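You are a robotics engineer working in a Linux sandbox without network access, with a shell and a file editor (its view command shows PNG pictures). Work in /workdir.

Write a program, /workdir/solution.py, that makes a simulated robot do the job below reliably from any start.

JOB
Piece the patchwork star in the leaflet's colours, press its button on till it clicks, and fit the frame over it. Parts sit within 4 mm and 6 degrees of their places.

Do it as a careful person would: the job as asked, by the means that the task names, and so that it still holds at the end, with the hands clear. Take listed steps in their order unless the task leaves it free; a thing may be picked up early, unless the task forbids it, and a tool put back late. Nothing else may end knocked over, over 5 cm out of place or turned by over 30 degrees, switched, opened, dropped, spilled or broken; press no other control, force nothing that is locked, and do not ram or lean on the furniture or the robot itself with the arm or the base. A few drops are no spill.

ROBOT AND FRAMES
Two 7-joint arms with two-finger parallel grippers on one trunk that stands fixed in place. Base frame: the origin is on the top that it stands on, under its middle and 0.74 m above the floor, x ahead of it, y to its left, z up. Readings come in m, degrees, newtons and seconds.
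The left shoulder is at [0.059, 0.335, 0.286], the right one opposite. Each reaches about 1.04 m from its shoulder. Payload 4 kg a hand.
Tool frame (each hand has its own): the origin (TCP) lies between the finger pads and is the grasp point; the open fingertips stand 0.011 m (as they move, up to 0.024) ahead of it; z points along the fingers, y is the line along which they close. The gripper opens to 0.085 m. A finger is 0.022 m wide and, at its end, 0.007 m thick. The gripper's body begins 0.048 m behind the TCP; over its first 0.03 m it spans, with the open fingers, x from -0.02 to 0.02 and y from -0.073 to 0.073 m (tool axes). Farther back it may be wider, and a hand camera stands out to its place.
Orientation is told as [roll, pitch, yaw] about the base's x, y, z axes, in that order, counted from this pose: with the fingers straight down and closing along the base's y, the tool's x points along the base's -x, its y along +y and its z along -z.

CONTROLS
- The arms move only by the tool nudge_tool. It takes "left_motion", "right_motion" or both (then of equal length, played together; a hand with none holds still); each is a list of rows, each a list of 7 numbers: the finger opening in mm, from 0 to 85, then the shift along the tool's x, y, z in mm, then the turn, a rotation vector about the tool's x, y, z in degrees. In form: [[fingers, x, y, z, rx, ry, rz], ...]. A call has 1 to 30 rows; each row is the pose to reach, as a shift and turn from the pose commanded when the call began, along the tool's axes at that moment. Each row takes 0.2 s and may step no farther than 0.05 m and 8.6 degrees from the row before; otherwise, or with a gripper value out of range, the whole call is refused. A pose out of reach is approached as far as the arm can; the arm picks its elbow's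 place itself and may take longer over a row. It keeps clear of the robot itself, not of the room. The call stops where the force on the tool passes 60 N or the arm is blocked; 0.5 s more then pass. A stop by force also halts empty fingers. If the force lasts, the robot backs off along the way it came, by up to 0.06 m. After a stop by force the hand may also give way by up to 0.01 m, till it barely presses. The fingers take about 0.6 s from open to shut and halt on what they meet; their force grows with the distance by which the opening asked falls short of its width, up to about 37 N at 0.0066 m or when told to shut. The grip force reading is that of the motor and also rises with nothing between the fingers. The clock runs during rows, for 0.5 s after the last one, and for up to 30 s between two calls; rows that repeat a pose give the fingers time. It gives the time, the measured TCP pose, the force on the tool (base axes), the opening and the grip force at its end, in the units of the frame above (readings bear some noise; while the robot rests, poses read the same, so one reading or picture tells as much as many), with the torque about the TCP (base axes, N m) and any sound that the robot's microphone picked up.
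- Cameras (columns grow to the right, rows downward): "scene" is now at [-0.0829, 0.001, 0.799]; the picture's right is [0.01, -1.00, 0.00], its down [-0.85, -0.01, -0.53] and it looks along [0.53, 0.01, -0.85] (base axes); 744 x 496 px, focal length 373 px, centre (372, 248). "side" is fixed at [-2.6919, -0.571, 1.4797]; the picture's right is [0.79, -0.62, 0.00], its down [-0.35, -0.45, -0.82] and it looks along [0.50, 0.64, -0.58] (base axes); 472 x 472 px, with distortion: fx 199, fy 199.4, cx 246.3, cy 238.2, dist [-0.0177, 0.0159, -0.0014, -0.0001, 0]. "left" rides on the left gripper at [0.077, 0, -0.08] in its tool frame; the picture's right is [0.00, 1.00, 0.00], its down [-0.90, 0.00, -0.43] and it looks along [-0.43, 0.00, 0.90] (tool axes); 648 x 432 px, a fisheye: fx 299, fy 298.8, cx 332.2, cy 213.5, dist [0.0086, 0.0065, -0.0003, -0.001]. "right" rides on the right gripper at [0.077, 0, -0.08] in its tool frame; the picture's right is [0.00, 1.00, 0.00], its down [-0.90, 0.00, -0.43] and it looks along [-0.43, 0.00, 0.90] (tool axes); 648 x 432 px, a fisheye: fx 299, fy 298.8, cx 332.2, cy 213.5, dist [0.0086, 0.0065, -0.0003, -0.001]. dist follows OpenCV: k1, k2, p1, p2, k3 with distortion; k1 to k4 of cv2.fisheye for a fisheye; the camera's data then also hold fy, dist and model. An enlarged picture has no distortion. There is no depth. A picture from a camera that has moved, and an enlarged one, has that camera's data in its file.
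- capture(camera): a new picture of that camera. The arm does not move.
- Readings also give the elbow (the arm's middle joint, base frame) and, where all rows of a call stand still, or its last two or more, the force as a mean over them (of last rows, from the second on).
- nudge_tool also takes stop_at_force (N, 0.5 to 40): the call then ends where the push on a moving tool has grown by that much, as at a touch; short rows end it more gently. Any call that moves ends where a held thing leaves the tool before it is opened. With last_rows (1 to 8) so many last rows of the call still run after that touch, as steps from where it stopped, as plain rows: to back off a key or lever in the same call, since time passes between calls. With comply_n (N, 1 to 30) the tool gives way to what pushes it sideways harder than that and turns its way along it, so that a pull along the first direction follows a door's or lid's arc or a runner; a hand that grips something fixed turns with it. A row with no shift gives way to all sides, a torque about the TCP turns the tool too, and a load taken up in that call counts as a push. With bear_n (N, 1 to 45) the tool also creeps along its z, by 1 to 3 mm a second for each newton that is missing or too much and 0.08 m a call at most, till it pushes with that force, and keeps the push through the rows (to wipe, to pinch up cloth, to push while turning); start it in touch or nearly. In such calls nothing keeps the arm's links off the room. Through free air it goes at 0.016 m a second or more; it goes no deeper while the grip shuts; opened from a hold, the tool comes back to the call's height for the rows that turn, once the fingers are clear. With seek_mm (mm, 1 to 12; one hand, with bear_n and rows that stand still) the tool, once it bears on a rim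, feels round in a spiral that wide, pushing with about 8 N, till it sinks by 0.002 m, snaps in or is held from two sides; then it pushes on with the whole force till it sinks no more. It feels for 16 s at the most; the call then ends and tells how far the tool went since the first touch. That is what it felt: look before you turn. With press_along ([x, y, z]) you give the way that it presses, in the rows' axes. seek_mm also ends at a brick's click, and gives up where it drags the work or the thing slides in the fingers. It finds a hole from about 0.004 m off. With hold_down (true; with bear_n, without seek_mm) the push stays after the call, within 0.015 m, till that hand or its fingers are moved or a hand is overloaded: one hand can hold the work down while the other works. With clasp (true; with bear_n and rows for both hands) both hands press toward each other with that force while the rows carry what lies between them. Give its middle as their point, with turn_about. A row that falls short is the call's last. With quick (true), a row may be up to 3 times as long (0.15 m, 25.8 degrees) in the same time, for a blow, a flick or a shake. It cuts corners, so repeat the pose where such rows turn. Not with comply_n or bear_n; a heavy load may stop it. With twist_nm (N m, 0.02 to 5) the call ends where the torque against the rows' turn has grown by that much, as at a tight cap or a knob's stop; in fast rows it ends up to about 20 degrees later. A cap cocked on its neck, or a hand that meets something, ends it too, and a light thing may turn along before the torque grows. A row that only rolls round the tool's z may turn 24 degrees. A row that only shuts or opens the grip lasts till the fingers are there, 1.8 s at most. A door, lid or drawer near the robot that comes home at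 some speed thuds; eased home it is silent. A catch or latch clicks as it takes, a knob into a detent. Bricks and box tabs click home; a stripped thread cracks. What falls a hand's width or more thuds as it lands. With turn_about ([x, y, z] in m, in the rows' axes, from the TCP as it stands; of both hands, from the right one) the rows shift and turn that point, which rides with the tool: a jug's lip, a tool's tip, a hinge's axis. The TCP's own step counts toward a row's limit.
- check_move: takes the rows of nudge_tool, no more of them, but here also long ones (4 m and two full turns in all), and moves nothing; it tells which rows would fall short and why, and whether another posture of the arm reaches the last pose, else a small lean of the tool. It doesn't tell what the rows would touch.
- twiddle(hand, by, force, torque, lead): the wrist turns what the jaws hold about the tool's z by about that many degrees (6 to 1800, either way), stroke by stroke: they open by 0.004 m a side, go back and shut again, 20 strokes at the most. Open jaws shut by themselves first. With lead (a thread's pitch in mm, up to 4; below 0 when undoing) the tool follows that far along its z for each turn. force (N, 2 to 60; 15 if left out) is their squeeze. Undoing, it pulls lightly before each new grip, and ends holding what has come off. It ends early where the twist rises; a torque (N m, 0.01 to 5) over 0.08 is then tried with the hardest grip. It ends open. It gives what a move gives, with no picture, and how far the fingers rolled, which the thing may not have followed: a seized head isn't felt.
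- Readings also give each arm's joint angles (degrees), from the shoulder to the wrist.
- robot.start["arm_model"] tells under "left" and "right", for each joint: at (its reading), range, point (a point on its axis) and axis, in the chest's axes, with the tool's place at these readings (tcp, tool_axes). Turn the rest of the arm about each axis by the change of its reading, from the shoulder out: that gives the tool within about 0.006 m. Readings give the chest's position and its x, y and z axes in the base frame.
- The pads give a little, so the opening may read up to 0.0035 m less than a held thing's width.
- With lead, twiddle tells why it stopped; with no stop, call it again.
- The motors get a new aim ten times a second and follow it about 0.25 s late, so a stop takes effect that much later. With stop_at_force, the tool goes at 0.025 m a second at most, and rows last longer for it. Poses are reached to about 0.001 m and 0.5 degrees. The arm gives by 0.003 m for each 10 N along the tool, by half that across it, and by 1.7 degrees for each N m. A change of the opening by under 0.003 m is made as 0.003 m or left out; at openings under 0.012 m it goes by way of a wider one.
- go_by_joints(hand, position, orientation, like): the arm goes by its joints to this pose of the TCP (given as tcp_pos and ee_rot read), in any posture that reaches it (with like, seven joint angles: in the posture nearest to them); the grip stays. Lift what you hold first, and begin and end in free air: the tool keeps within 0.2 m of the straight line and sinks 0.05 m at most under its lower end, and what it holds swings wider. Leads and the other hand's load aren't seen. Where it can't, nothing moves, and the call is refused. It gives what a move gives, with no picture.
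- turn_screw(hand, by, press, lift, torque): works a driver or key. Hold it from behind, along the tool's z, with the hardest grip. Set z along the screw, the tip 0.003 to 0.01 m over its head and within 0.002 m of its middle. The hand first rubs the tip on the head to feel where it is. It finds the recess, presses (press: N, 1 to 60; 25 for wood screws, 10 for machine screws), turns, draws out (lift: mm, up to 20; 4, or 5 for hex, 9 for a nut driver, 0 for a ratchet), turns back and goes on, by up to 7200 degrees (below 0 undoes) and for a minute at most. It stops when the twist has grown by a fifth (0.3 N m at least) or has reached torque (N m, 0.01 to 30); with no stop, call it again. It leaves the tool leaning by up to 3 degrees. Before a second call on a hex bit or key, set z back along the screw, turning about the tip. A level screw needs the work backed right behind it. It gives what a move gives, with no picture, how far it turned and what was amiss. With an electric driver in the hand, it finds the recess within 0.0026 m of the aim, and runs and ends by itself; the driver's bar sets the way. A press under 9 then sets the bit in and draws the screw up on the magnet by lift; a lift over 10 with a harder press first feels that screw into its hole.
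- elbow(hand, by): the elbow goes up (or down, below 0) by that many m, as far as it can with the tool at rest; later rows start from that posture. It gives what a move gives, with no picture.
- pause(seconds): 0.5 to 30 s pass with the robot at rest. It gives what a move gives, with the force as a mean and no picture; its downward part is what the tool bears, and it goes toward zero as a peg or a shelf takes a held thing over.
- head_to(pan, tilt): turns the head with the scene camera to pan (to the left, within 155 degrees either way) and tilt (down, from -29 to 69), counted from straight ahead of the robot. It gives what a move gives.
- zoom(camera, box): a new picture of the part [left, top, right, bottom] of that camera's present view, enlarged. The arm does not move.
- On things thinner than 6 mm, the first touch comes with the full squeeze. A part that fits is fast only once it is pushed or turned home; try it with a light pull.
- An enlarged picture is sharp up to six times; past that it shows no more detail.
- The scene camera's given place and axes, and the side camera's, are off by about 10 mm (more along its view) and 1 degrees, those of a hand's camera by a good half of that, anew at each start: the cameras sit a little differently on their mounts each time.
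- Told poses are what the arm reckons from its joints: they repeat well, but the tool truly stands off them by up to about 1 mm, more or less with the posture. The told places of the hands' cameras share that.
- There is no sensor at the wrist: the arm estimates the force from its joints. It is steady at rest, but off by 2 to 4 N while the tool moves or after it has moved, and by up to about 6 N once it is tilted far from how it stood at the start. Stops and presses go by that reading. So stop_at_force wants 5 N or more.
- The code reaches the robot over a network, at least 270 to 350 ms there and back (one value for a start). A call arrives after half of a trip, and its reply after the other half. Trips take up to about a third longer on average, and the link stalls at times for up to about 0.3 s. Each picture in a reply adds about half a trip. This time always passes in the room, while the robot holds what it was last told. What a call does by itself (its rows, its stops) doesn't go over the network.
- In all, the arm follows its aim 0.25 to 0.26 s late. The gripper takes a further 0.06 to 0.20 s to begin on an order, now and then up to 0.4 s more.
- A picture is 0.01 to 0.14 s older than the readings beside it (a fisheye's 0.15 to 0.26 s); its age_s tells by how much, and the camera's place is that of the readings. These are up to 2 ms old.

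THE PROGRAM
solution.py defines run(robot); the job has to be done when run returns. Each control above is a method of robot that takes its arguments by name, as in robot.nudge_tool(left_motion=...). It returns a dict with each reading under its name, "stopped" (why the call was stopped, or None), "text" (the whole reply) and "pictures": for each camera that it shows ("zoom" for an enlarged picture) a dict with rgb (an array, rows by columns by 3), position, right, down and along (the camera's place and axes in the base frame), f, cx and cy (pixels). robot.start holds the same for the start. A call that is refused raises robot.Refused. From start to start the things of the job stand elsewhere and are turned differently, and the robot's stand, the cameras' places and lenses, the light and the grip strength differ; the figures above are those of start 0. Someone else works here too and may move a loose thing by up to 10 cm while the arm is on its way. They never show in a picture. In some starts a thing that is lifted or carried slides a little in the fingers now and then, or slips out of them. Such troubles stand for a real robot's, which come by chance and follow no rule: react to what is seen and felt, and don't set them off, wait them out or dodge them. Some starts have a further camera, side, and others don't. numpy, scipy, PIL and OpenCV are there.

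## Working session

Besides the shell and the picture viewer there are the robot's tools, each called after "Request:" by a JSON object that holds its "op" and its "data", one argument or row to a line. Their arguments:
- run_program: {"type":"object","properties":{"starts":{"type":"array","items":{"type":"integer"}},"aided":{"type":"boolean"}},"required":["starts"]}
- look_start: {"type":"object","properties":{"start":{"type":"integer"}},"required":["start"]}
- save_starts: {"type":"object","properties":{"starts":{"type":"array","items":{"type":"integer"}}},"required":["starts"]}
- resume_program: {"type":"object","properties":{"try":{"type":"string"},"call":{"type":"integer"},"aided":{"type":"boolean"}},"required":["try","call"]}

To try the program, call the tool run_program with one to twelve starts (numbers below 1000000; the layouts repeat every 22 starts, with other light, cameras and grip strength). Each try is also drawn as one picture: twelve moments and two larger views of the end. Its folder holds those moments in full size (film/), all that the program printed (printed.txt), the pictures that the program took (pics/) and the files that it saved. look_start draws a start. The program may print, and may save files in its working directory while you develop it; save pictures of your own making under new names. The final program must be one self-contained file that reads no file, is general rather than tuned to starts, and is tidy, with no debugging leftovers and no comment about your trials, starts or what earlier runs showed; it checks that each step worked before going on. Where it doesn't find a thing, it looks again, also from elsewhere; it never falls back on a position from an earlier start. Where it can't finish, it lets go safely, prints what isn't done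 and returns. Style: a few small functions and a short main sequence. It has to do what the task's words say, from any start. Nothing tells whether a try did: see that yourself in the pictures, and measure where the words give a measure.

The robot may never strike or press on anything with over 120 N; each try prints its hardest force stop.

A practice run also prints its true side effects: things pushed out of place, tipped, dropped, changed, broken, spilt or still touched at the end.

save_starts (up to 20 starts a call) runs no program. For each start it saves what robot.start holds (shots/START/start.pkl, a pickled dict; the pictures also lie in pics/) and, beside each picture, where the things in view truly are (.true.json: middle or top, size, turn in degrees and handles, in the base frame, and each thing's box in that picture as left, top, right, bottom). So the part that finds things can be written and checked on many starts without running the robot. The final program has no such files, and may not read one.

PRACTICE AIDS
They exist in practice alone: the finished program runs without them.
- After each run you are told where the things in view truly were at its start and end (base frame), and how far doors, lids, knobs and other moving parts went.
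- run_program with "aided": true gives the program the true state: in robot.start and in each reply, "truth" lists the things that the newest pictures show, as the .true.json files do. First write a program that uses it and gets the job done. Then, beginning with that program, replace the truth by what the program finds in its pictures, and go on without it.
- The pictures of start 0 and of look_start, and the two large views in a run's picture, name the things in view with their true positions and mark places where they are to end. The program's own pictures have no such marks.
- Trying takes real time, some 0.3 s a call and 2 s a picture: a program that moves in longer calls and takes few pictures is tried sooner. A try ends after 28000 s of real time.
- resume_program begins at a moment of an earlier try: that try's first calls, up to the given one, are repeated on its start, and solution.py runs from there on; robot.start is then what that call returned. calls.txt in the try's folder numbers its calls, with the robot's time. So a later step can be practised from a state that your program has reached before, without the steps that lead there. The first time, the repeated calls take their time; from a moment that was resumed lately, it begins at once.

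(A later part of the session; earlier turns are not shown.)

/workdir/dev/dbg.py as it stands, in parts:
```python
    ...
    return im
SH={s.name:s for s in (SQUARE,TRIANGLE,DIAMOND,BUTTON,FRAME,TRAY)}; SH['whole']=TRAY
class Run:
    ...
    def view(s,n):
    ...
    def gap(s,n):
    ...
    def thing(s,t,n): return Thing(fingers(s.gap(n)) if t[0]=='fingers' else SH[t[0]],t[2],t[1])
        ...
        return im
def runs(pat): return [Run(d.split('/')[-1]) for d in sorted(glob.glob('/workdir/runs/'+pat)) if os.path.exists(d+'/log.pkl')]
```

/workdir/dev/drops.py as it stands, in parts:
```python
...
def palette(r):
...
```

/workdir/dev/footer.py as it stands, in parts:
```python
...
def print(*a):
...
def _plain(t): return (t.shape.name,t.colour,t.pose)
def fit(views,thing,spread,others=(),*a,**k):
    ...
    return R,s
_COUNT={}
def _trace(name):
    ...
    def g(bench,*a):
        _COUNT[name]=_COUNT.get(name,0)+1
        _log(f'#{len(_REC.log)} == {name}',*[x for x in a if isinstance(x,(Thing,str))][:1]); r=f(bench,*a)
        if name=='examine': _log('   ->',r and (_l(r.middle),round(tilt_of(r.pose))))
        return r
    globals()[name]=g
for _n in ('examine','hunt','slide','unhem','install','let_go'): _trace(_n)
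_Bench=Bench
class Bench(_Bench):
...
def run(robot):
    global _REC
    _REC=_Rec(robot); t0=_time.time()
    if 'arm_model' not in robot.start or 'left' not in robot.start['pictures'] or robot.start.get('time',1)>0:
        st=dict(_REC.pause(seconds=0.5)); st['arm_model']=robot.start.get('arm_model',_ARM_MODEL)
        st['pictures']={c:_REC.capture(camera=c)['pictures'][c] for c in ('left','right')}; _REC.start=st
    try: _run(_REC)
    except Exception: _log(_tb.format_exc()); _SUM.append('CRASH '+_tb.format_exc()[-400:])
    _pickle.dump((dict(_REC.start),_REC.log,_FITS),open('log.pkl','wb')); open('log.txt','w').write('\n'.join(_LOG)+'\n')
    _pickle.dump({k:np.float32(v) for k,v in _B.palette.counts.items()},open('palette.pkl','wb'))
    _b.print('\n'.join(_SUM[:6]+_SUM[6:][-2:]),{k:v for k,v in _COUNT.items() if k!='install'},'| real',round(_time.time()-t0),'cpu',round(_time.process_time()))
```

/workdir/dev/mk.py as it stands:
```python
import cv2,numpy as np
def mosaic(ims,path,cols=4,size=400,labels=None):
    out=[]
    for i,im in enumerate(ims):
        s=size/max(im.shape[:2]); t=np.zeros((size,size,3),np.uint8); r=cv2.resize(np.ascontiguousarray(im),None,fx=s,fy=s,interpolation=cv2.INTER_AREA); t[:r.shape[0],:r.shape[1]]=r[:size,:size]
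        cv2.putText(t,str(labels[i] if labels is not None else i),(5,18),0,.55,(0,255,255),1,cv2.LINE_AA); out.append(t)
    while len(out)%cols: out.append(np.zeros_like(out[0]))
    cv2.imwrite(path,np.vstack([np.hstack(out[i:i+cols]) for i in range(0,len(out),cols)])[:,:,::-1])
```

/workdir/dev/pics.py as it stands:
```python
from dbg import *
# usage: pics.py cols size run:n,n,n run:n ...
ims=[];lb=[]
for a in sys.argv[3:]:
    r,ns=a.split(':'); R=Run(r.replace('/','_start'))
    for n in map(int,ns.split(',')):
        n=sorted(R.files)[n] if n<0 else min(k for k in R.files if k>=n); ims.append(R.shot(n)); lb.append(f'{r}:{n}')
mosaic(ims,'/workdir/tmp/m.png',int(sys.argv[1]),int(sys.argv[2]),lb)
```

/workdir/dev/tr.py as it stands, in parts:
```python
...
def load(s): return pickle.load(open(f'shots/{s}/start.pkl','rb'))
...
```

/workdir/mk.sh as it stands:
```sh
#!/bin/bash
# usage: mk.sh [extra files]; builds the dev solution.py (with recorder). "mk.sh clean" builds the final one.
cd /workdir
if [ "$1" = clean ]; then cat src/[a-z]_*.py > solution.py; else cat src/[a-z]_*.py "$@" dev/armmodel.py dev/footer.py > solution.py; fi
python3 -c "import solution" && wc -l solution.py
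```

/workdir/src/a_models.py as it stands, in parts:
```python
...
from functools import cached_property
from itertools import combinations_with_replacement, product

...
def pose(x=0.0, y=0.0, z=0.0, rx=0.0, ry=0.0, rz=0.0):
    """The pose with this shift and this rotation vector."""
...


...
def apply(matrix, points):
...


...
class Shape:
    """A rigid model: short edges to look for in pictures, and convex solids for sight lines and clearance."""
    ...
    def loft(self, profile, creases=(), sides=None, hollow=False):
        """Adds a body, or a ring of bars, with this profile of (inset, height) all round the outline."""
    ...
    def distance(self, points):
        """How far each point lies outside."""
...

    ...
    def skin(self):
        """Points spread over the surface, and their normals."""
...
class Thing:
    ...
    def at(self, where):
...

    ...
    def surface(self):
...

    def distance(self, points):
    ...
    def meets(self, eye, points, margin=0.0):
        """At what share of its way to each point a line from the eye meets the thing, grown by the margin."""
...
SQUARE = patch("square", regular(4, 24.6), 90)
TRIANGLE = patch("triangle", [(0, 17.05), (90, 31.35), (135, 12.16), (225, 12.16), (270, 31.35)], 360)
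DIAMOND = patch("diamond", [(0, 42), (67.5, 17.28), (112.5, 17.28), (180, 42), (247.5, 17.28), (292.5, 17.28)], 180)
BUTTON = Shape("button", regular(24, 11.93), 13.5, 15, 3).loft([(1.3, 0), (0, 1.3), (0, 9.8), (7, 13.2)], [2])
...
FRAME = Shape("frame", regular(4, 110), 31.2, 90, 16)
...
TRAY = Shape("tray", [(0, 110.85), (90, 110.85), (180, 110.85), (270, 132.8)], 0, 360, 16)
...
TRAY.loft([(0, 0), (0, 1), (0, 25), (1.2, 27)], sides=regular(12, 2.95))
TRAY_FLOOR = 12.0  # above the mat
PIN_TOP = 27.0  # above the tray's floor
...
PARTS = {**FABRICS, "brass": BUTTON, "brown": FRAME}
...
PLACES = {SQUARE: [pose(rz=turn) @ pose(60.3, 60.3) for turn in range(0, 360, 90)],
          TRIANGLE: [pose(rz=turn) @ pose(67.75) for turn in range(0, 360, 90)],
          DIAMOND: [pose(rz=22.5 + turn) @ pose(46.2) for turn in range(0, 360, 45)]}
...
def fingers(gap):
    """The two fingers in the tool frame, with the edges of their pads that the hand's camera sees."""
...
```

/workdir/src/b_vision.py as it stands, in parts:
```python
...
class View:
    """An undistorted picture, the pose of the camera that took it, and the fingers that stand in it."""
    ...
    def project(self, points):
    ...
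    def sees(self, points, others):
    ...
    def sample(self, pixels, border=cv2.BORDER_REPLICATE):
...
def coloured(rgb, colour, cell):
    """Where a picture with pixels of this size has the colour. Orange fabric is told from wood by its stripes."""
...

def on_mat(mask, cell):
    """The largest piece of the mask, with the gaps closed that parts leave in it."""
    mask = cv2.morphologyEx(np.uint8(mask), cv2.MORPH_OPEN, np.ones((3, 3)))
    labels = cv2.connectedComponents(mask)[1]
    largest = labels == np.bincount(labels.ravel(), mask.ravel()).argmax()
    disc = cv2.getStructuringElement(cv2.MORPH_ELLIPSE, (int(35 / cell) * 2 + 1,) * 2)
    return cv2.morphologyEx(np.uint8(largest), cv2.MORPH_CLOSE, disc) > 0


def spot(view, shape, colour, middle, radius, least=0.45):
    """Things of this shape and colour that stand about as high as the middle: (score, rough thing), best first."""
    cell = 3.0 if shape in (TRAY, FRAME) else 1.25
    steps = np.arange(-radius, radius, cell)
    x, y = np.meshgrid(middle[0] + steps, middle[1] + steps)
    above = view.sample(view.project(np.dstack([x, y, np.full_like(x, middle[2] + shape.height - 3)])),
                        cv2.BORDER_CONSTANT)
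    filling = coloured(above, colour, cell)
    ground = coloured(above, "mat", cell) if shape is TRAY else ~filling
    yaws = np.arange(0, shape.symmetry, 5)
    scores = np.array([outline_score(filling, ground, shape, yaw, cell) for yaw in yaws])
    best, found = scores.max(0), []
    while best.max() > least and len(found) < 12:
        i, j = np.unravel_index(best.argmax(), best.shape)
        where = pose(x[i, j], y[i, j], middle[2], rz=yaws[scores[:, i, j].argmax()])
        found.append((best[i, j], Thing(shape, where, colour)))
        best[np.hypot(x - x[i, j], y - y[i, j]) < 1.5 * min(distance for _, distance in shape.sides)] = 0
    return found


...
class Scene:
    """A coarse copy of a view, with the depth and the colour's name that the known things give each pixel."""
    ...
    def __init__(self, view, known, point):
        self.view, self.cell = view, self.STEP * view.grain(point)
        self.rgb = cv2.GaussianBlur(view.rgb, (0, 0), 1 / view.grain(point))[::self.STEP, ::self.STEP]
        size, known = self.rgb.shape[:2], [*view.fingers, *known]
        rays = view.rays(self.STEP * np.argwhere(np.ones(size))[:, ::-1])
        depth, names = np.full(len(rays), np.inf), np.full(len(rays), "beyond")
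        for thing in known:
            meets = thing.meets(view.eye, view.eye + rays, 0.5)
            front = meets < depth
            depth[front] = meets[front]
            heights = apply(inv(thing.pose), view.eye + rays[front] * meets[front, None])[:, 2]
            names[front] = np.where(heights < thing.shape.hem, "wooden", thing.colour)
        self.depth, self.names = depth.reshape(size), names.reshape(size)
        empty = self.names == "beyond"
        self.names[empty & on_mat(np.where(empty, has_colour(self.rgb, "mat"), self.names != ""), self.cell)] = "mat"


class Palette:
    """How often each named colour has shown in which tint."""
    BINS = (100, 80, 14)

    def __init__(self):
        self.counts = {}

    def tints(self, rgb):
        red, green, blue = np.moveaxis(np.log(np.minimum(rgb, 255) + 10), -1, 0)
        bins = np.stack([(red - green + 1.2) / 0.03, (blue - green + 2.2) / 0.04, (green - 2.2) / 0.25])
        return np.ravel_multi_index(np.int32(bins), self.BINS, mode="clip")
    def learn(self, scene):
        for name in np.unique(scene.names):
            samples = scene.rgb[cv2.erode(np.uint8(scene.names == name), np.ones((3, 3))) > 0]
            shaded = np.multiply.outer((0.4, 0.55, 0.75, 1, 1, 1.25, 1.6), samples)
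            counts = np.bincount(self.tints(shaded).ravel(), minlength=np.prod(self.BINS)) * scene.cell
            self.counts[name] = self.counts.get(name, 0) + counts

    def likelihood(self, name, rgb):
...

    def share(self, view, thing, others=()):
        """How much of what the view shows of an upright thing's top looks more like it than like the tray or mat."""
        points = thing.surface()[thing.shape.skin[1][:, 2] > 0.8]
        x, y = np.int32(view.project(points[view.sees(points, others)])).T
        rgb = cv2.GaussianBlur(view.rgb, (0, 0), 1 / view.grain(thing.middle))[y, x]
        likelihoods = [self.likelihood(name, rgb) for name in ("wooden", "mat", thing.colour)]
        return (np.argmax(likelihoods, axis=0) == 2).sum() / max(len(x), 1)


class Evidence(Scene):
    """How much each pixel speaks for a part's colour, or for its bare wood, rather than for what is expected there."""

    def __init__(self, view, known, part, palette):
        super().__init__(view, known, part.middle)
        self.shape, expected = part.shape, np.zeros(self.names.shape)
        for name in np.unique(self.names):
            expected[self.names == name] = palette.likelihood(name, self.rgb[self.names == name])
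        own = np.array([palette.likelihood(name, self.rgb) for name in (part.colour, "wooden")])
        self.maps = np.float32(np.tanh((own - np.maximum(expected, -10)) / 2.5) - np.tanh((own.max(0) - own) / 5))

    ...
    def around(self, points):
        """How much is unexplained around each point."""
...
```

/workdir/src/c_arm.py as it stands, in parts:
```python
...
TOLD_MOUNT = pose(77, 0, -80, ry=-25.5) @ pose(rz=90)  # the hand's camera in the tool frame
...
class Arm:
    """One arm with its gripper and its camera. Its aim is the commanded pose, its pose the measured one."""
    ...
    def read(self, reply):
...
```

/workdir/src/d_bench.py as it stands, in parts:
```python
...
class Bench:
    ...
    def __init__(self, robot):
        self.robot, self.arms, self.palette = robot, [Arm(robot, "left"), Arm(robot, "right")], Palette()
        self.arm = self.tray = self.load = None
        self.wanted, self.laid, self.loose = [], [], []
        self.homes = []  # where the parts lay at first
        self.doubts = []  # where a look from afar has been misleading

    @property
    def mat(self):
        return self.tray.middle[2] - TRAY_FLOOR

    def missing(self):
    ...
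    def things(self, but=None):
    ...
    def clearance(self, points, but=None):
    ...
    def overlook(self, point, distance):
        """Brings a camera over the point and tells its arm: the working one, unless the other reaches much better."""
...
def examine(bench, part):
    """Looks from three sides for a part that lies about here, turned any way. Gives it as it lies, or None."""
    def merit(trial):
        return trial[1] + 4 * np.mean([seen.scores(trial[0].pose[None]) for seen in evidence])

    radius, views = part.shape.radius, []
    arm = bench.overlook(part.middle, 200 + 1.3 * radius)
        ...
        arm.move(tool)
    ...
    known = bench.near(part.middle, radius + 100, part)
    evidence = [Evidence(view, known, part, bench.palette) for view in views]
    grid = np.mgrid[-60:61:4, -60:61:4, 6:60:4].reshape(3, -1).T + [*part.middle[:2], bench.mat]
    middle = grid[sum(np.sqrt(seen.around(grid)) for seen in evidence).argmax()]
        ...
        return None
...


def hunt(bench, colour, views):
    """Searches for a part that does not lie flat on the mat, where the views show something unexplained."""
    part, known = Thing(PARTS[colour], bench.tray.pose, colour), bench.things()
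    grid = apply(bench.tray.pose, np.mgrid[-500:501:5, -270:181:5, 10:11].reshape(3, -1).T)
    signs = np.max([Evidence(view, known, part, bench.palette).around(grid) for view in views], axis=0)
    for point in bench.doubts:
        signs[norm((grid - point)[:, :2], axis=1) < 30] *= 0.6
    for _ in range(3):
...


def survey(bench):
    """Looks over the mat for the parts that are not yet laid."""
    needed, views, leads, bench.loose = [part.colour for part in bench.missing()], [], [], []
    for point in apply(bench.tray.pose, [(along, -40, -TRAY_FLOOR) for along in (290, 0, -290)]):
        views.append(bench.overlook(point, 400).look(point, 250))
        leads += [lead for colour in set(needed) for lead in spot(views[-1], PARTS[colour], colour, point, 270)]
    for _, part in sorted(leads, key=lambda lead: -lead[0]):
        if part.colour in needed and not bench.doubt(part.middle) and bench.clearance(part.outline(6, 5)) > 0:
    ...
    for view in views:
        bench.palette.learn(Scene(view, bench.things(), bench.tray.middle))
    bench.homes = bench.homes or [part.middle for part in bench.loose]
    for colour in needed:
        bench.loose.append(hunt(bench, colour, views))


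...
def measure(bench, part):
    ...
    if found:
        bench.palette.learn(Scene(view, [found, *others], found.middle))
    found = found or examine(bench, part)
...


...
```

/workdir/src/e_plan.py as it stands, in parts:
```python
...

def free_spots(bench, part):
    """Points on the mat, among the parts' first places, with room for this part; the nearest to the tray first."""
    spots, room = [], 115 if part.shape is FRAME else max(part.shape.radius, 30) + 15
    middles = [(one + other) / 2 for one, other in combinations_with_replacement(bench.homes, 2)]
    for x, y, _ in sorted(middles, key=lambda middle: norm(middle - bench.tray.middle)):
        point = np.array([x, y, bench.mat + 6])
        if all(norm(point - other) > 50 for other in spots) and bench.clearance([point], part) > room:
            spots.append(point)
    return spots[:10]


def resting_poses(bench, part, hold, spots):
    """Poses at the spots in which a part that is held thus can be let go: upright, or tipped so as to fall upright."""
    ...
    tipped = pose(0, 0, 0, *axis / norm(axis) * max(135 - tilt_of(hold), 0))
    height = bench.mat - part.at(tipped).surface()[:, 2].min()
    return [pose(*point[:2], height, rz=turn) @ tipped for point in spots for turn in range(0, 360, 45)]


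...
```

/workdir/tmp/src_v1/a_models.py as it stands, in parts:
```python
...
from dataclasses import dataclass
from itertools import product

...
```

View /workdir/tmp/m.png

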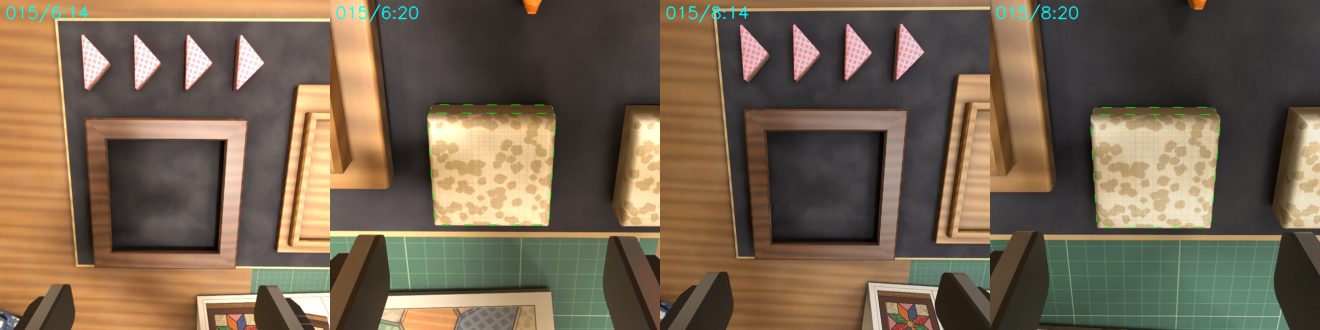

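```bash
cd /workdir && sed -i 's/(0.4, 0.55, 0.75, 1, 1, 1.25, 1.6)/(0.4, 0.55, 0.75, 1, 1, 1.25)/' src/b_vision.py && python3 - <<'EOF'
p='/workdir/src/b_vision.py'; s=open(p).read()
a=s.index('    def share('); b=s.index('\n\nclass Evidence')
s=s[:a]+'''    def share(self, view, thing, others=()):
        """How much of what the view shows of an upright thing's top has its colour."""
        points, grain = thing.surface()[thing.shape.skin[1][:, 2] > 0.8], view.grain(thing.middle)
        x, y = np.int32(view.project(points[view.sees(points, others)])).T
        rgb = cv2.GaussianBlur(view.rgb, (0, 0), 1 / grain)[y, x]
        own, *ground = [self.likelihood(name, rgb) for name in (thing.colour, "wooden", "mat")]
        return ((own > np.max(ground, axis=0)) | coloured(view.rgb, thing.colour, grain)[y, x]).sum() / max(len(x), 1)
'''+s[b:]
open(p,'w').write(s)
EOF
./mk.sh
```

```text
1343 solution.py
```

Request:
{"op": "run_program", "data": {
  "starts": [4,8]
}}

```text
start 4: the program ran to its end; ended at 574 s after 326 calls; force stops 0; side effects: none; picture: runs/017_start4/film.png
truly, at the start (base frame, m): cream square patch middle [0.127, -0.12, 0.019], turned 45.0 degrees; cream square patch middle [0.184, -0.064, 0.019], turned 45.0 degrees; cream square patch middle [0.24, -0.007, 0.019], turned 45.0 degrees; cream square patch middle [0.297, 0.049, 0.019], turned 45.0 degrees; pink triangle patch middle [0.715, 0.104, 0.019], turned 45.0 degrees; pink triangle patch middle [0.763, 0.152, 0.019], turned 45.0 degrees; pink triangle patch middle [0.811, 0.2, 0.019], turned 45.0 degrees; pink triangle patch middle [0.859, 0.248, 0.019], turned 45.0 degrees; red diamond patch middle [0.35, -0.227, 0.019], turned 135.0 degrees;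 blue diamond patch middle [0.209, -0.187, 0.019], turned 135.0 degrees; orange diamond patch middle [0.361, -0.035, 0.019], turned 135.0 degrees; green diamond patch middle [0.401, -0.176, 0.019], turned 135.0 degrees; red diamond patch middle [0.31, -0.086, 0.019], turned 135.0 degrees; blue diamond patch middle [0.452, -0.125, 0.019], turned 135.0 degrees; orange diamond patch middle [0.299, -0.278, 0.019], turned 135.0 degrees; green diamond patch middle [0.26, -0.136, 0.019], turned 135.0 degrees
truly, at the end (base frame, m): cream square patch middle [0.563, 0.089, 0.031], turned 135.0 degrees; cream square patch middle [0.478, 0.003, 0.031], turned 44.0 degrees; cream square patch middle [0.392, 0.088, 0.031], turned 45.0 degrees; cream square patch middle [0.478, 0.174, 0.031], turned 45.0 degrees; pink triangle patch middle [0.525, 0.137, 0.031], turned 45.0 degrees; pink triangle patch middle [0.429, 0.136, 0.031], turned 135.0 degrees; pink triangle patch middle [0.431, 0.039, 0.031], turned -135.0 degrees; pink triangle patch middle [0.527, 0.041, 0.031], turned -45.0 degrees; red diamond patch middle [0.461, 0.046, 0.031], turned 67.0 degrees; blue diamond patch middle [0.495, 0.046, 0.031], turned 112.0 degrees; orange diamond patch middle [0.436, 0.107, 0.031], turned 158.0 degrees; green diamond patch middle [0.435, 0.07, 0.031], turned -158.0 degrees; red diamond patch middle [0.495, 0.131, 0.031], turned -113.0 degrees; blue diamond patch middle [0.46, 0.131, 0.031], turned 113.0 degrees; orange diamond patch middle [0.521, 0.071, 0.031], turned 157.0 degrees; green diamond patch middle [0.521, 0.106, 0.031], turned -158.0 degrees
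 {'slide': 9} | real 898 cpu 53

start 8: the program ran to its end; ended at 932 s after 445 calls; force stops 0; side effects: none; picture: runs/017_start8/film.png
truly, at the start (base frame, m): cream square patch middle [0.425, -0.345, 0.019], turned 90.0 degrees; cream square patch middle [0.425, -0.265, 0.019], turned 90.0 degrees; cream square patch middle [0.425, -0.185, 0.019], turned 90.0 degrees; cream square patch middle [0.425, -0.105, 0.019], turned 90.0 degrees; pink triangle patch middle [0.682, 0.229, 0.019], turned 90.0 degrees; pink triangle patch middle [0.682, 0.297, 0.019], turned 90.0 degrees; pink triangle patch middle [0.682, 0.365, 0.019], turned 90.0 degrees; pink triangle patch middle [0.682, 0.433, 0.019], turned 90.0 degrees; red diamond patch middle [0.658, -0.263, 0.019], turned 180.0 degrees; blue diamond patch middle [0.53, -0.335, 0.019], turned 180.0 degrees; orange diamond patch middle [0.53, -0.119, 0.019], turned 180.0 degrees; green diamond patch middle [0.658, -0.191, 0.019], turned 180.0 degrees; red diamond patch middle [0.53, -0.191, 0.019], turned 180.0 degrees; blue diamond patch middle [0.658, -0.119, 0.019], turned 180.0 degrees; orange diamond patch middle [0.658, -0.335, 0.019], turned 180.0 degrees; green diamond patch middle [0.53, -0.263, 0.019], turned 180.0 degrees
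truly, at the end (base frame, m): cream square patch middle [0.585, 0.11, 0.031], turned 90.0 degrees; cream square patch middle [0.586, -0.011, 0.031], turned 90.0 degrees; cream square patch middle [0.465, -0.011, 0.031], turned 90.0 degrees; cream square patch middle [0.464, 0.11, 0.031], turned 90.0 degrees; pink triangle patch middle [0.525, 0.117, 0.031], turned 90.0 degrees; pink triangle patch middle [0.457, 0.049, 0.031], turned -180.0 degrees; pink triangle patch middle [0.526, -0.018, 0.031], turned -89.0 degrees; pink triangle patch middle [0.593, 0.049, 0.031], turned -1.0 degrees; red diamond patch middle [0.658, -0.263, 0.019], turned 180.0 degrees; blue diamond patch middle [0.53, -0.335, 0.019], turned 180.0 degrees; orange diamond patch middle [0.53, -0.119, 0.019], turned 180.0 degrees; green diamond patch middle [0.658, -0.191, 0.019], turned 180.0 degrees; red diamond patch middle [0.508, 0.092, 0.031], turned 113.0 degrees; blue diamond patch middle [0.489, 0.038, 0.039], turned 121.0 degrees; orange diamond patch middle [0.658, -0.335, 0.019], turned 180.0 degrees; green diamond patch middle [0.53, -0.263, 0.019], turned 180.0 degrees
#158 Trouble: the blue diamond has slipped out
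#191 Trouble: a blue diamond is not to be seen
#222 Trouble: a blue diamond is not to be seen
#253 Trouble: a blue diamond is not to be seen
#284 Trouble: a blue diamond is not to be seen
#315 Trouble: a blue diamond is not to be seen
#441 Trouble: a blue diamond is not to be seen
#445 Not done: blue diamond, orange diamond, green diamond, red diamond, blue diamond, orange diamond, green diamon {'slide': 1, 'let_go': 10, 'hunt': 9, 'examine': 27} | real 1340 cpu 230
```

```bash
cd /workdir && ./show 017/4 | grep -A8 -B1 '== slide' | grep -E 'fit measure ' | cut -c1-120; ./show 017/8 156 191 | grep -E 'fit|==|->|>>' | cut -c1-130; ./py pics.py 4 400 017/8:162,173,175,177
```

```text
#46 fit measure cream square s=0.75 [394.9 89.4 20.9] yaw 44.7 tilt 0.0 d [0.3 -0.9 0.0 0.0 0.0 -0.3]
#52 fit measure cream square s=0.76 [393.5 89.5 20.9] yaw 44.6 tilt 0.0 d [-0.9 1.1 0.0 0.0 0.0 -0.1]
#92 fit measure pink triangle s=0.68 [524.0 134.5 20.9] yaw 44.9 tilt 0.0 d [2.0 -1.6 0.0 0.0 0.0 -0.1]
#98 fit measure pink triangle s=0.69 [524.5 135.8 20.9] yaw 44.8 tilt 0.0 d [0.4 -1.2 0.0 0.0 0.0 -0.2]
#105 fit measure pink triangle s=0.71 [525.1 136.6 20.9] yaw 44.8 tilt 0.0 d [1.0 0.1 0.0 0.0 0.0 -0.0]
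#119 fit measure pink triangle s=0.61 [432.9 133.5 20.9] yaw 134.0 tilt 0.0 d [-4.5 0.2 0.0 0.0 0.0 -0.9]
#125 fit measure pink triangle s=0.52 [428.3 136.6 20.9] yaw 134.9 tilt 0.0 d [5.4 1.2 0.0 0.0 0.0 0.9]
#152 fit measure pink triangle s=0.71 [522.2 48.4 20.9] yaw -47.2 tilt 0.0 d [0.9 1.2 0.0 0.0 0.0 -2.2]
#158 fit measure pink triangle s=0.63 [526.1 41.7 20.9] yaw -45.7 tilt 0.0 d [7.6 -1.7 0.0 0.0 0.0 1.5]
#185 fit measure blue diamond s=0.84 [458.9 130.7 20.9] yaw 112.6 tilt 0.0 d [-1.8 -0.1 0.0 0.0 0.0 2.6]
#191 fit measure blue diamond s=0.79 [459.7 130.6 20.9] yaw 112.7 tilt 0.0 d [-0.4 -0.6 0.0 0.0 0.0 0.1]
#218 fit measure green diamond s=0.71 [436.4 69.9 20.9] yaw 21.7 tilt 0.0 d [1.6 -0.2 0.0 0.0 0.0 1.7]
#224 fit measure green diamond s=0.72 [435.7 70.6 20.9] yaw 21.8 tilt 0.0 d [-0.4 1.0 0.0 0.0 0.0 0.1]
#264 fit measure orange diamond s=0.70 [520.7 73.0 20.9] yaw 156.5 tilt 0.0 d [0.8 -1.3 0.0 0.0 0.0 -0.8]
#270 fit measure orange diamond s=0.69 [521.1 72.3 20.9] yaw 157.0 tilt 0.0 d [-0.3 1.2 0.0 0.0 0.0 -3.0]
#284 fit measure green diamond s=0.73 [518.8 107.5 20.9] yaw -158.3 tilt 0.0 d [1.5 -1.3 0.0 0.0 0.0 -0.6]
#290 fit measure green diamond s=0.84 [520.8 106.6 20.9] yaw 21.9 tilt 0.0 d [0.2 -0.2 0.0 0.0 0.0 1.9]
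>> Trouble: the blue diamond has slipped out
#158 == let_go
#162 fit find_tray  whole s=0.63 [524.2 49.4 21.2] yaw 89.9 tilt 0.0 d [0.2 0.3 0.0 0.0 0.0 0.0]
#170 == hunt blue
#170 == examine blue diamond
#177 fit examine blue diamond s=0.12 [786.4 406.1 4.9] yaw -102.5 tilt 170.1 d [1.2 2.4 -3.6 -3.9 3.7 5.1]
   -> None
#177 == examine blue diamond
#184 fit examine blue diamond s=0.14 [790.9 456.7 -4.3] yaw 112.7 tilt 172.9 d [-0.6 -2.5 0.0 3.0 -1.8 -9.3]
   -> None
#184 == examine blue diamond
#191 fit examine blue diamond s=0.12 [782.1 367.0 7.7] yaw -78.2 tilt 160.0 d [-3.7 4.7 -0.4 -1.0 -2.8 -4.1]
   -> None
>> Trouble: a blue diamond is not to be seen
#191 == let_go
```

View /workdir/tmp/m.png

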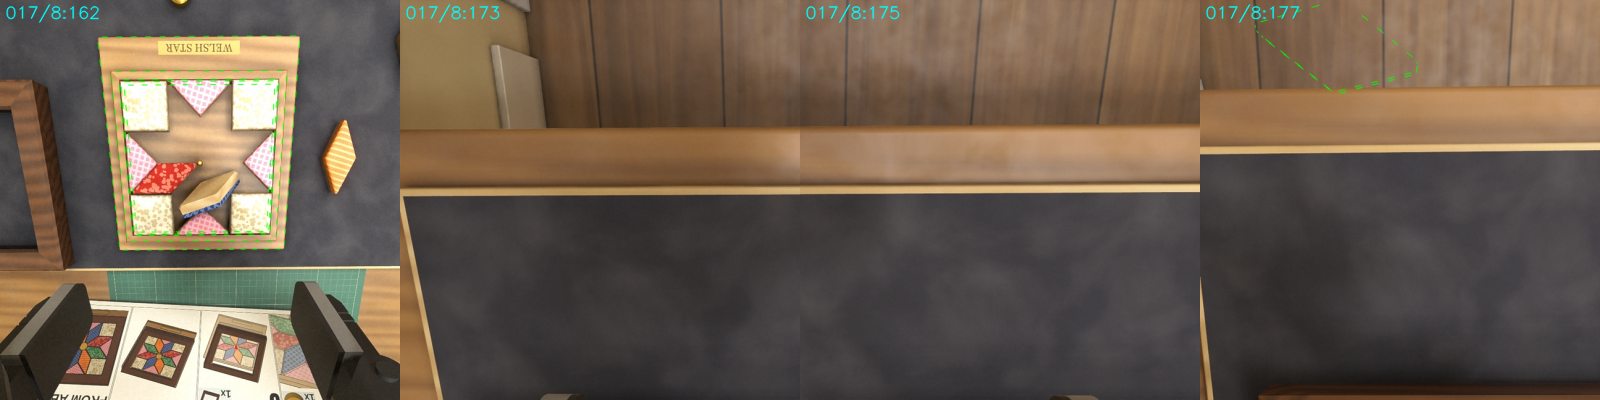

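```bash
cd /workdir && python3 - <<'EOF'
p='/workdir/dev/footer.py'; s=open(p).read()
s=s.replace('''        _COUNT[name]=_COUNT.get(name,0)+1
''','''        _COUNT[name]=_COUNT.get(name,0)+1
        if bench.tray: _STATES.append(dict(n=len(_REC.log),name=name,args=[_plain(x) if isinstance(x,Thing) else x for x in a[:1]],tray=bench.tray.pose,wanted=[_plain(t) for t in bench.wanted],laid=[bench.wanted.index(t) for t in bench.laid],loose=[_plain(t) for t in bench.loose],load=bench.load and _plain(bench.load),homes=list(bench.homes),doubts=list(bench.doubts),arm=bench.arm and bench.arm.side,arms=[{k:v for k,v in vars(x).items() if k not in('robot','lens')} for x in bench.arms]))
''').replace("_COUNT={}","_COUNT={}; _STATES=[]").replace("'install','let_go')","'install','let_go','bring','survey')").replace("if k!='install'","if k not in('install','bring','survey')")
s=s.replace("_pickle.dump({k:np.float32(v) for k,v in _B.palette.counts.items()},open('palette.pkl','wb'))","_pickle.dump({k:np.float32(v) for k,v in _B.palette.counts.items()},open('palette.pkl','wb')); _pickle.dump(_STATES,open('states.pkl','wb'))")
open(p,'w').write(s)
p='/workdir/dev/dbg.py'; s=open(p).read()
s=s.replace('''def runs(pat)''','''    def states(s,name=None): return [x for x in pickle.load(open(s.d+'/states.pkl','rb')) if name in(None,x['name'])]
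    def bench(s,st):
        b=Bench.__new__(Bench); b.palette=Palette(); b.palette.counts=pickle.load(open(s.d+'/palette.pkl','rb')); T=lambda t:Thing(SH[t[0]],t[2],t[1])
        b.tray=Thing(TRAY,st['tray'],'wooden'); b.wanted=list(map(T,st['wanted'])); b.laid=[b.wanted[i] for i in st['laid']]; b.loose=list(map(T,st['loose']))
        b.load=st['load'] and T(st['load']); b.homes=st['homes']; b.doubts=list(st['doubts']); b.arms=[]
        for d in st['arms']:
            a=Arm.__new__(Arm); vars(a).update(d); b.arms.append(a)
        b.arm=b.arms[st['arm']=='right']; return b
    def fview(s,n,b):
        p=dict(s.L[n][2]['pictures']['zoom']); p['rgb']=cv2.imread(s.files[n])[:,:,::-1]; m=b.arms[s.L[n][1]['camera']=='right'].mount
        v=View(p,inv(TOLD_MOUNT)@m); v.fingers=[Thing(fingers(s.gap(n)),v.pose@inv(m))]; return v
def runs(pat)''')
open(p,'w').write(s)
p='/workdir/src/b_vision.py'; s=open(p).read()
s=s.replace('''        self.maps = np.float32(np.tanh((own - np.maximum(expected, -10)) / 2.5)''','''        expected = np.maximum(expected, np.where(self.names == "beyond", own[1], -10))  # the table is wooden, too
        self.maps = np.float32(np.tanh((own - np.maximum(expected, -10)) / 2.5)''')
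open(p,'w').write(s)
EOF
cat > dev/t8.py <<'EOF'
from dbg import *
r=Run('017_start8'); b=Bench.__new__(Bench); b.palette=Palette(); b.palette.counts=pickle.load(open(r.d+'/palette.pkl','rb'))
b.homes=[];b.doubts=[]; b.tray=Thing(TRAY,next(f for f in r.fits if f['n']==162)['T'],'wooden')
b.wanted=[*(Thing(SQUARE,p,'cream') for p in PLACES[SQUARE]),*(Thing(TRIANGLE,p,'pink') for p in PLACES[TRIANGLE]),*(Thing(DIAMOND,p,c) for p,c in zip(PLACES[DIAMOND],['red','blue','orange','green']*2)),Thing(BUTTON,pose(z=20),'brass'),Thing(FRAME,pose(),'brown')]
b.laid=b.wanted[:9]; sv=[n for n in sorted(r.files) if 162<n<=170]
class A:
    def look(s,*a):
        v=r.view(sv.pop(0)); v.fingers=[Thing(fingers(85),v.pose@inv(TOLD_MOUNT))]; return v
b.overlook=lambda *a:A()
import dbg
def hunt(bench,colour,views):
    part,known=Thing(PARTS[colour],bench.tray.pose,colour),bench.things()
    G=np.mgrid[-500:501:5,-270:181:5,10:11]; grid=apply(bench.tray.pose,G.reshape(3,-1).T)
    E=[Evidence(v,known,part,bench.palette) for v in views]; S=np.max([e.around(grid) for e in E],0); ims=[]
    for e in E: ims.append(np.uint8(np.where((e.maps[0]>.5)[...,None],[0,255,0],np.where((e.maps[1]>.5)[...,None],[255,0,255],e.rgb*np.where(e.names=='beyond',.4,.8)[...,None]))))
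    mosaic(ims,'/workdir/tmp/m.png',3,500)
    for _ in range(5):
        i=S.argmax(); print(G.reshape(3,-1).T[i],round(S[i],2)); S[norm(grid-grid[i],axis=1)<50]=0
dbg.hunt=hunt; survey(b)
EOF
./py t8.py
```

```text
[ 390 -210   10] 0.93
[ 305 -210   10] 0.92
[ 250 -210   10] 0.87
[ 195 -210   10] 0.87
[ 115 -210   10] 0.83
```

View /workdir/tmp/m.png

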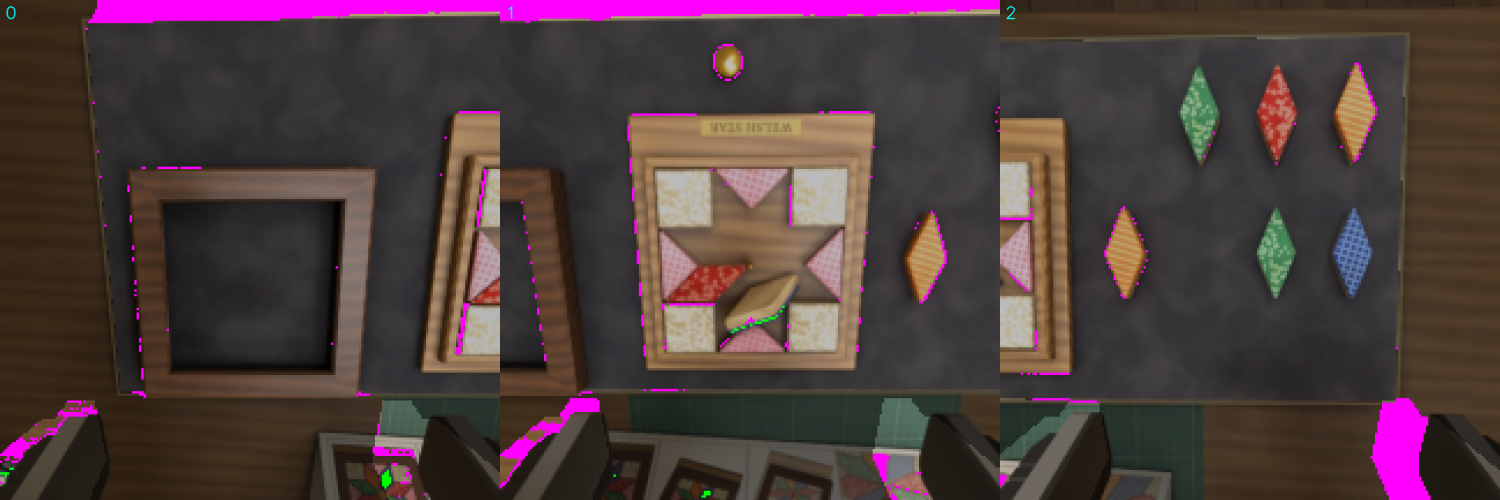

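```bash
cd /workdir && python3 - <<'EOF'
p='/workdir/src/b_vision.py'; s=open(p).read()
a=s.index('def on_mat('); b=s.index('def spot(')
s=s[:a]+'''def on_mat(mask, cell):
    """The largest piece of the mask, with the gaps closed that parts leave in it."""
    mask = cv2.morphologyEx(np.uint8(mask), cv2.MORPH_OPEN, np.ones((int(12 / cell),) * 2))
    labels, reach = cv2.connectedComponents(mask)[1], int(35 / cell)
    largest = np.pad(np.uint8(labels == np.bincount(labels.ravel(), mask.ravel()).argmax()), reach + 1)
    disc = cv2.getStructuringElement(cv2.MORPH_ELLIPSE, (2 * reach + 1,) * 2)
    return cv2.morphologyEx(largest, cv2.MORPH_CLOSE, disc)[reach + 1:-reach - 1, reach + 1:-reach - 1] > 0


'''+s[b:]
s=s.replace("meets = thing.meets(view.eye, view.eye + rays, 0.5)","meets = thing.meets(view.eye, view.eye + rays, 5 if thing in view.fingers else 0.5)")
open(p,'w').write(s)
p='/workdir/src/d_bench.py'; s=open(p).read()
s=s.replace('''def hunt(bench, colour, views):
    """Searches for a part that does not lie flat on the mat, where the views show something unexplained."""
''','''def mat_views(bench, positions):
    """Pictures of the mat from above these positions along it, each with the point that it is aimed at."""
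    points = apply(bench.tray.pose, [(along, -40, -TRAY_FLOOR) for along in positions])
    return {bench.overlook(point, 400).look(point, 250): point for point in points}


def hunt(bench, colour, views):
    """Searches for a part that does not lie flat on the mat, where the views show something unexplained."""
    views = [*views, *mat_views(bench, (-145, 145))]
''')
s=s.replace('''    needed, views, leads, bench.loose = [part.colour for part in bench.missing()], [], [], []
    for point in apply(bench.tray.pose, [(along, -40, -TRAY_FLOOR) for along in (290, 0, -290)]):
        views.append(bench.overlook(point, 400).look(point, 250))
        leads += [lead for colour in set(needed) for lead in spot(views[-1], PARTS[colour], colour, point, 270)]
''','''    needed, views, bench.loose = [part.colour for part in bench.missing()], mat_views(bench, (290, 0, -290)), []
    leads = [lead for view, colour in product(views, set(needed))
             for lead in spot(view, PARTS[colour], colour, views[view], 270)]
''')
open(p,'w').write(s)
EOF
sed -i 's/    part,known=Thing/    views=list(views); part,known=Thing/' dev/t8.py; ./py t8.py; ./show 017/8 157 159
```

```text
[-465  125   10] 0.51
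[-390  165   10] 0.49
[175 145  10] 0.47
[-260  175   10] 0.25
[135 180  10] 0.17
#157 t304.8 r n2 g26 [658.0 -119.7 44.7] [0.3 0.0 -157.6] F [-0.3 1.5 1.4] gap 34.5 OFF [0.2 -0.0 0.3][-0.2 -0.1 -0.0]
#158 t308.2 r n12 g26 [482.8 67.9 95.1] [0.0 0.2 179.9] F [-0.4 -1.1 1.4] gap 26.4 stopped in row 12 (right hand): the held thing left the tool; the commanded pose is now the measured OFF [0.0 0.0 0.0][0.0 0.0 0.0]
>> Trouble: the blue diamond has slipped out
#158 == let_go
#159 t309.6 r n2 g34 [482.9 67.8 95.6] [0.0 0.2 179.9] F [-1.2 -0.9 1.1] gap 34.5 OFF [0.1 -0.1 0.5][-0.0 0.0 0.0]
```

```bash
cd /workdir && cat > dev/t9.py <<'EOF'
from dbg import *
for nm in ('017_start4','015_start6','015_start12'):
    r=Run(nm); T=next(f for f in r.fits if f['who']=='measure_tray')['T']; n0=next(f for f in r.fits if f['who']=='measure')['n']
    sv=[n for n in sorted(r.files) if n<n0 and not any(f['n']==n for f in r.fits)][-3:]; V=[r.view(n) for n in sv]; out=[]
    for v,a,d in ((V[0],(420,-90),(1,0)),(V[2],(-420,-70),(-1,0)),(V[1],(70,-170),(0,-1)),(V[1],(0,120),(0,1)),(V[0],(420,100),(0,1)),(V[2],(-430,-170),(0,-1))):
        s=np.arange(0,70,.5); P=np.c_[a+s[:,None]*d,np.full(len(s),-12)]; c=v.sample(v.project(apply(T,P))[None])[0][:,0]; out.append(P[np.argmax(c>140),:2])
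    print(nm,np.array(out).ravel())
EOF
./py t9.py
```

```text
017_start4 [ 436.5  -90.  -436.   -70.    70.  -211.     0.   140.5  420.   142.  -430.  -212.5]
015_start6 [ 434.5  -90.  -435.5  -70.    70.  -210.     0.   141.   420.   142.  -430.  -210. ]
015_start12 [ 436.5  -90.  -436.5  -70.    70.  -210.5    0.   141.5  420.   142.  -430.  -211. ]
```

```bash
cd /workdir && cat > dev/ed.py <<'EOF'
import glob
class F:
    def __init__(s,k): s.p=glob.glob(f'/workdir/src/{k}_*.py')[0] if len(k)==1 else '/workdir/'+k; s.s=open(s.p).read()
    def r(s,a,b):
        assert a in s.s,('missing',a); s.s=s.s.replace(a,b); return s.w()
    def cut(s,a,b,new=''):
        i=s.s.index(a); j=s.s.index(b,i+1) if b else len(s.s); s.s=s.s[:i]+new+s.s[j:]; return s.w()
    def w(s): open(s.p,'w').write(s.s); return s
EOF
cd dev && python3 - <<'EOF'
from ed import F
F('a').r('TRAY_FLOOR = 12.0','MAT = Shape("mat", [(0, 436), (90, 176), (180, 436), (270, 176)], 0, 180, 30).loft([(0, -2), (0, -1), (0, 0)])\nTRAY_FLOOR = 12.0').r("from itertools import combinations_with_replacement, product","from itertools import product")
F('b').cut('def on_mat(','def spot(').cut('        empty = self.names','\n\nclass Palette')
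d=F('d'); d.r("bench.mat","bench.level").r("    def mat(self):\n",'    def level(self):\n        """The height of the mat."""\n')
d.r("self.arm = self.tray = self.load = None","self.arm = self.tray = self.mat = self.load = None").r("        self.homes = []  # where the parts lay at first\n","")
d.r("    bench.homes = bench.homes or [part.middle for part in bench.loose]\n","")
d.r("points = apply(bench.tray.pose, [(along, -40, -TRAY_FLOOR) for along in positions])","points = apply(bench.mat.pose, [(along, 0, 0) for along in positions])")
d.r("Evidence(view, known, part, bench.palette) for view in views]\n    grid","Evidence(view, [bench.mat, *known], part, bench.palette) for view in views]\n    grid")
d.r("bench.tray.pose, colour), bench.things()","bench.tray.pose, colour), [bench.mat, *bench.things()]")
d.r("apply(bench.tray.pose, np.mgrid[-500:501:5, -270:181:5, 10:11]","apply(bench.mat.pose, np.mgrid[-500:501:5, -220:221:5, 22:23]")
d.r("    for point in bench.doubts:\n","    signs[bench.mat.distance(grid - [0, 0, 22]) > 1] *= 0.2\n    for point in bench.doubts:\n")
d.r("Scene(view, bench.things(), bench.tray.middle)","Scene(view, [bench.mat, *bench.things()], bench.tray.middle)").r("Scene(view, [found, *others]","Scene(view, [bench.mat, found, *others]")
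d.r("    needed, views, bench.loose =","    bench.mat = bench.mat or Thing(MAT, bench.tray.pose @ pose(0, -35, -TRAY_FLOOR), \"mat\")\n    needed, views, bench.loose =")
d.r("    leads = [lead for view","    bench.mat = fit(list(views), bench.mat, (40, 40, 0, 0, 0, 3))[0]\n    leads = [lead for view")
F('e').cut("def free_spots","def resting_poses",'''def free_spots(bench, part):
    """Points on the mat with room for this part, the nearest to the tray first."""
    spots, room = [], 120 if part.shape is FRAME else max(part.shape.radius, 30) + 18
    grid = apply(bench.mat.pose, np.mgrid[room - 440:440 - room:15, room - 180:180 - room:15, 6:7].reshape(3, -1).T)
    for point in sorted(grid, key=lambda point: norm(point - bench.tray.middle)):
        if all(norm(point - other) > 50 for other in spots) and bench.clearance([point], part) > room:
            spots.append(point)
    return spots[:10]


''').r("bench.mat -","bench.level -")
F('f').r("bench.mat","bench.level")
EOF
cd ..; sed -i 's/homes=list(bench.homes)/mat=bench.mat and bench.mat.pose/' dev/footer.py; sed -i "s/b.homes=st\['homes'\]/b.mat=Thing(MAT,st['mat'],'mat')/; s/FRAME,TRAY)}/FRAME,TRAY,MAT)}/" dev/dbg.py; sed -i 's/b.homes=\[\]/b.mat=None/' dev/t8.py; ./py t8.py
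```

```text
[-465  125   10] 0.51
[-390  165   10] 0.49
[175 145  10] 0.42
[265 160  10] 0.33
[-260  175   10] 0.25
```

```bash
cd /workdir/dev && python3 - <<'EOF'
from ed import F
F('b').r("np.tanh((own.max(0) - own) / 5))\n","np.tanh((own.max(0) - own) / 5))\n        self.maps[:, self.names == \"hand\"] = 0\n")
F('c').r("Thing(fingers(self.gap), self.pose)",'Thing(fingers(self.gap), self.pose, "hand")')
F('dev/t8.py').r("inv(TOLD_MOUNT))","inv(TOLD_MOUNT),'hand')"); F('dev/dbg.py').r("v.pose@inv(m))","v.pose@inv(m),'hand')"); F('dev/drops.py').r("inv(d['mount']))]","inv(d['mount']),'hand')]")
EOF
cd ..; ./py t8.py; ./mk.sh
```

```text
[85 80 10] 0.1
[-65 -35  10] 0.09
[-395 -145   10] 0.06
[-15  55  10] 0.05
[ 80 -35  10] 0.05
1343 solution.py
```

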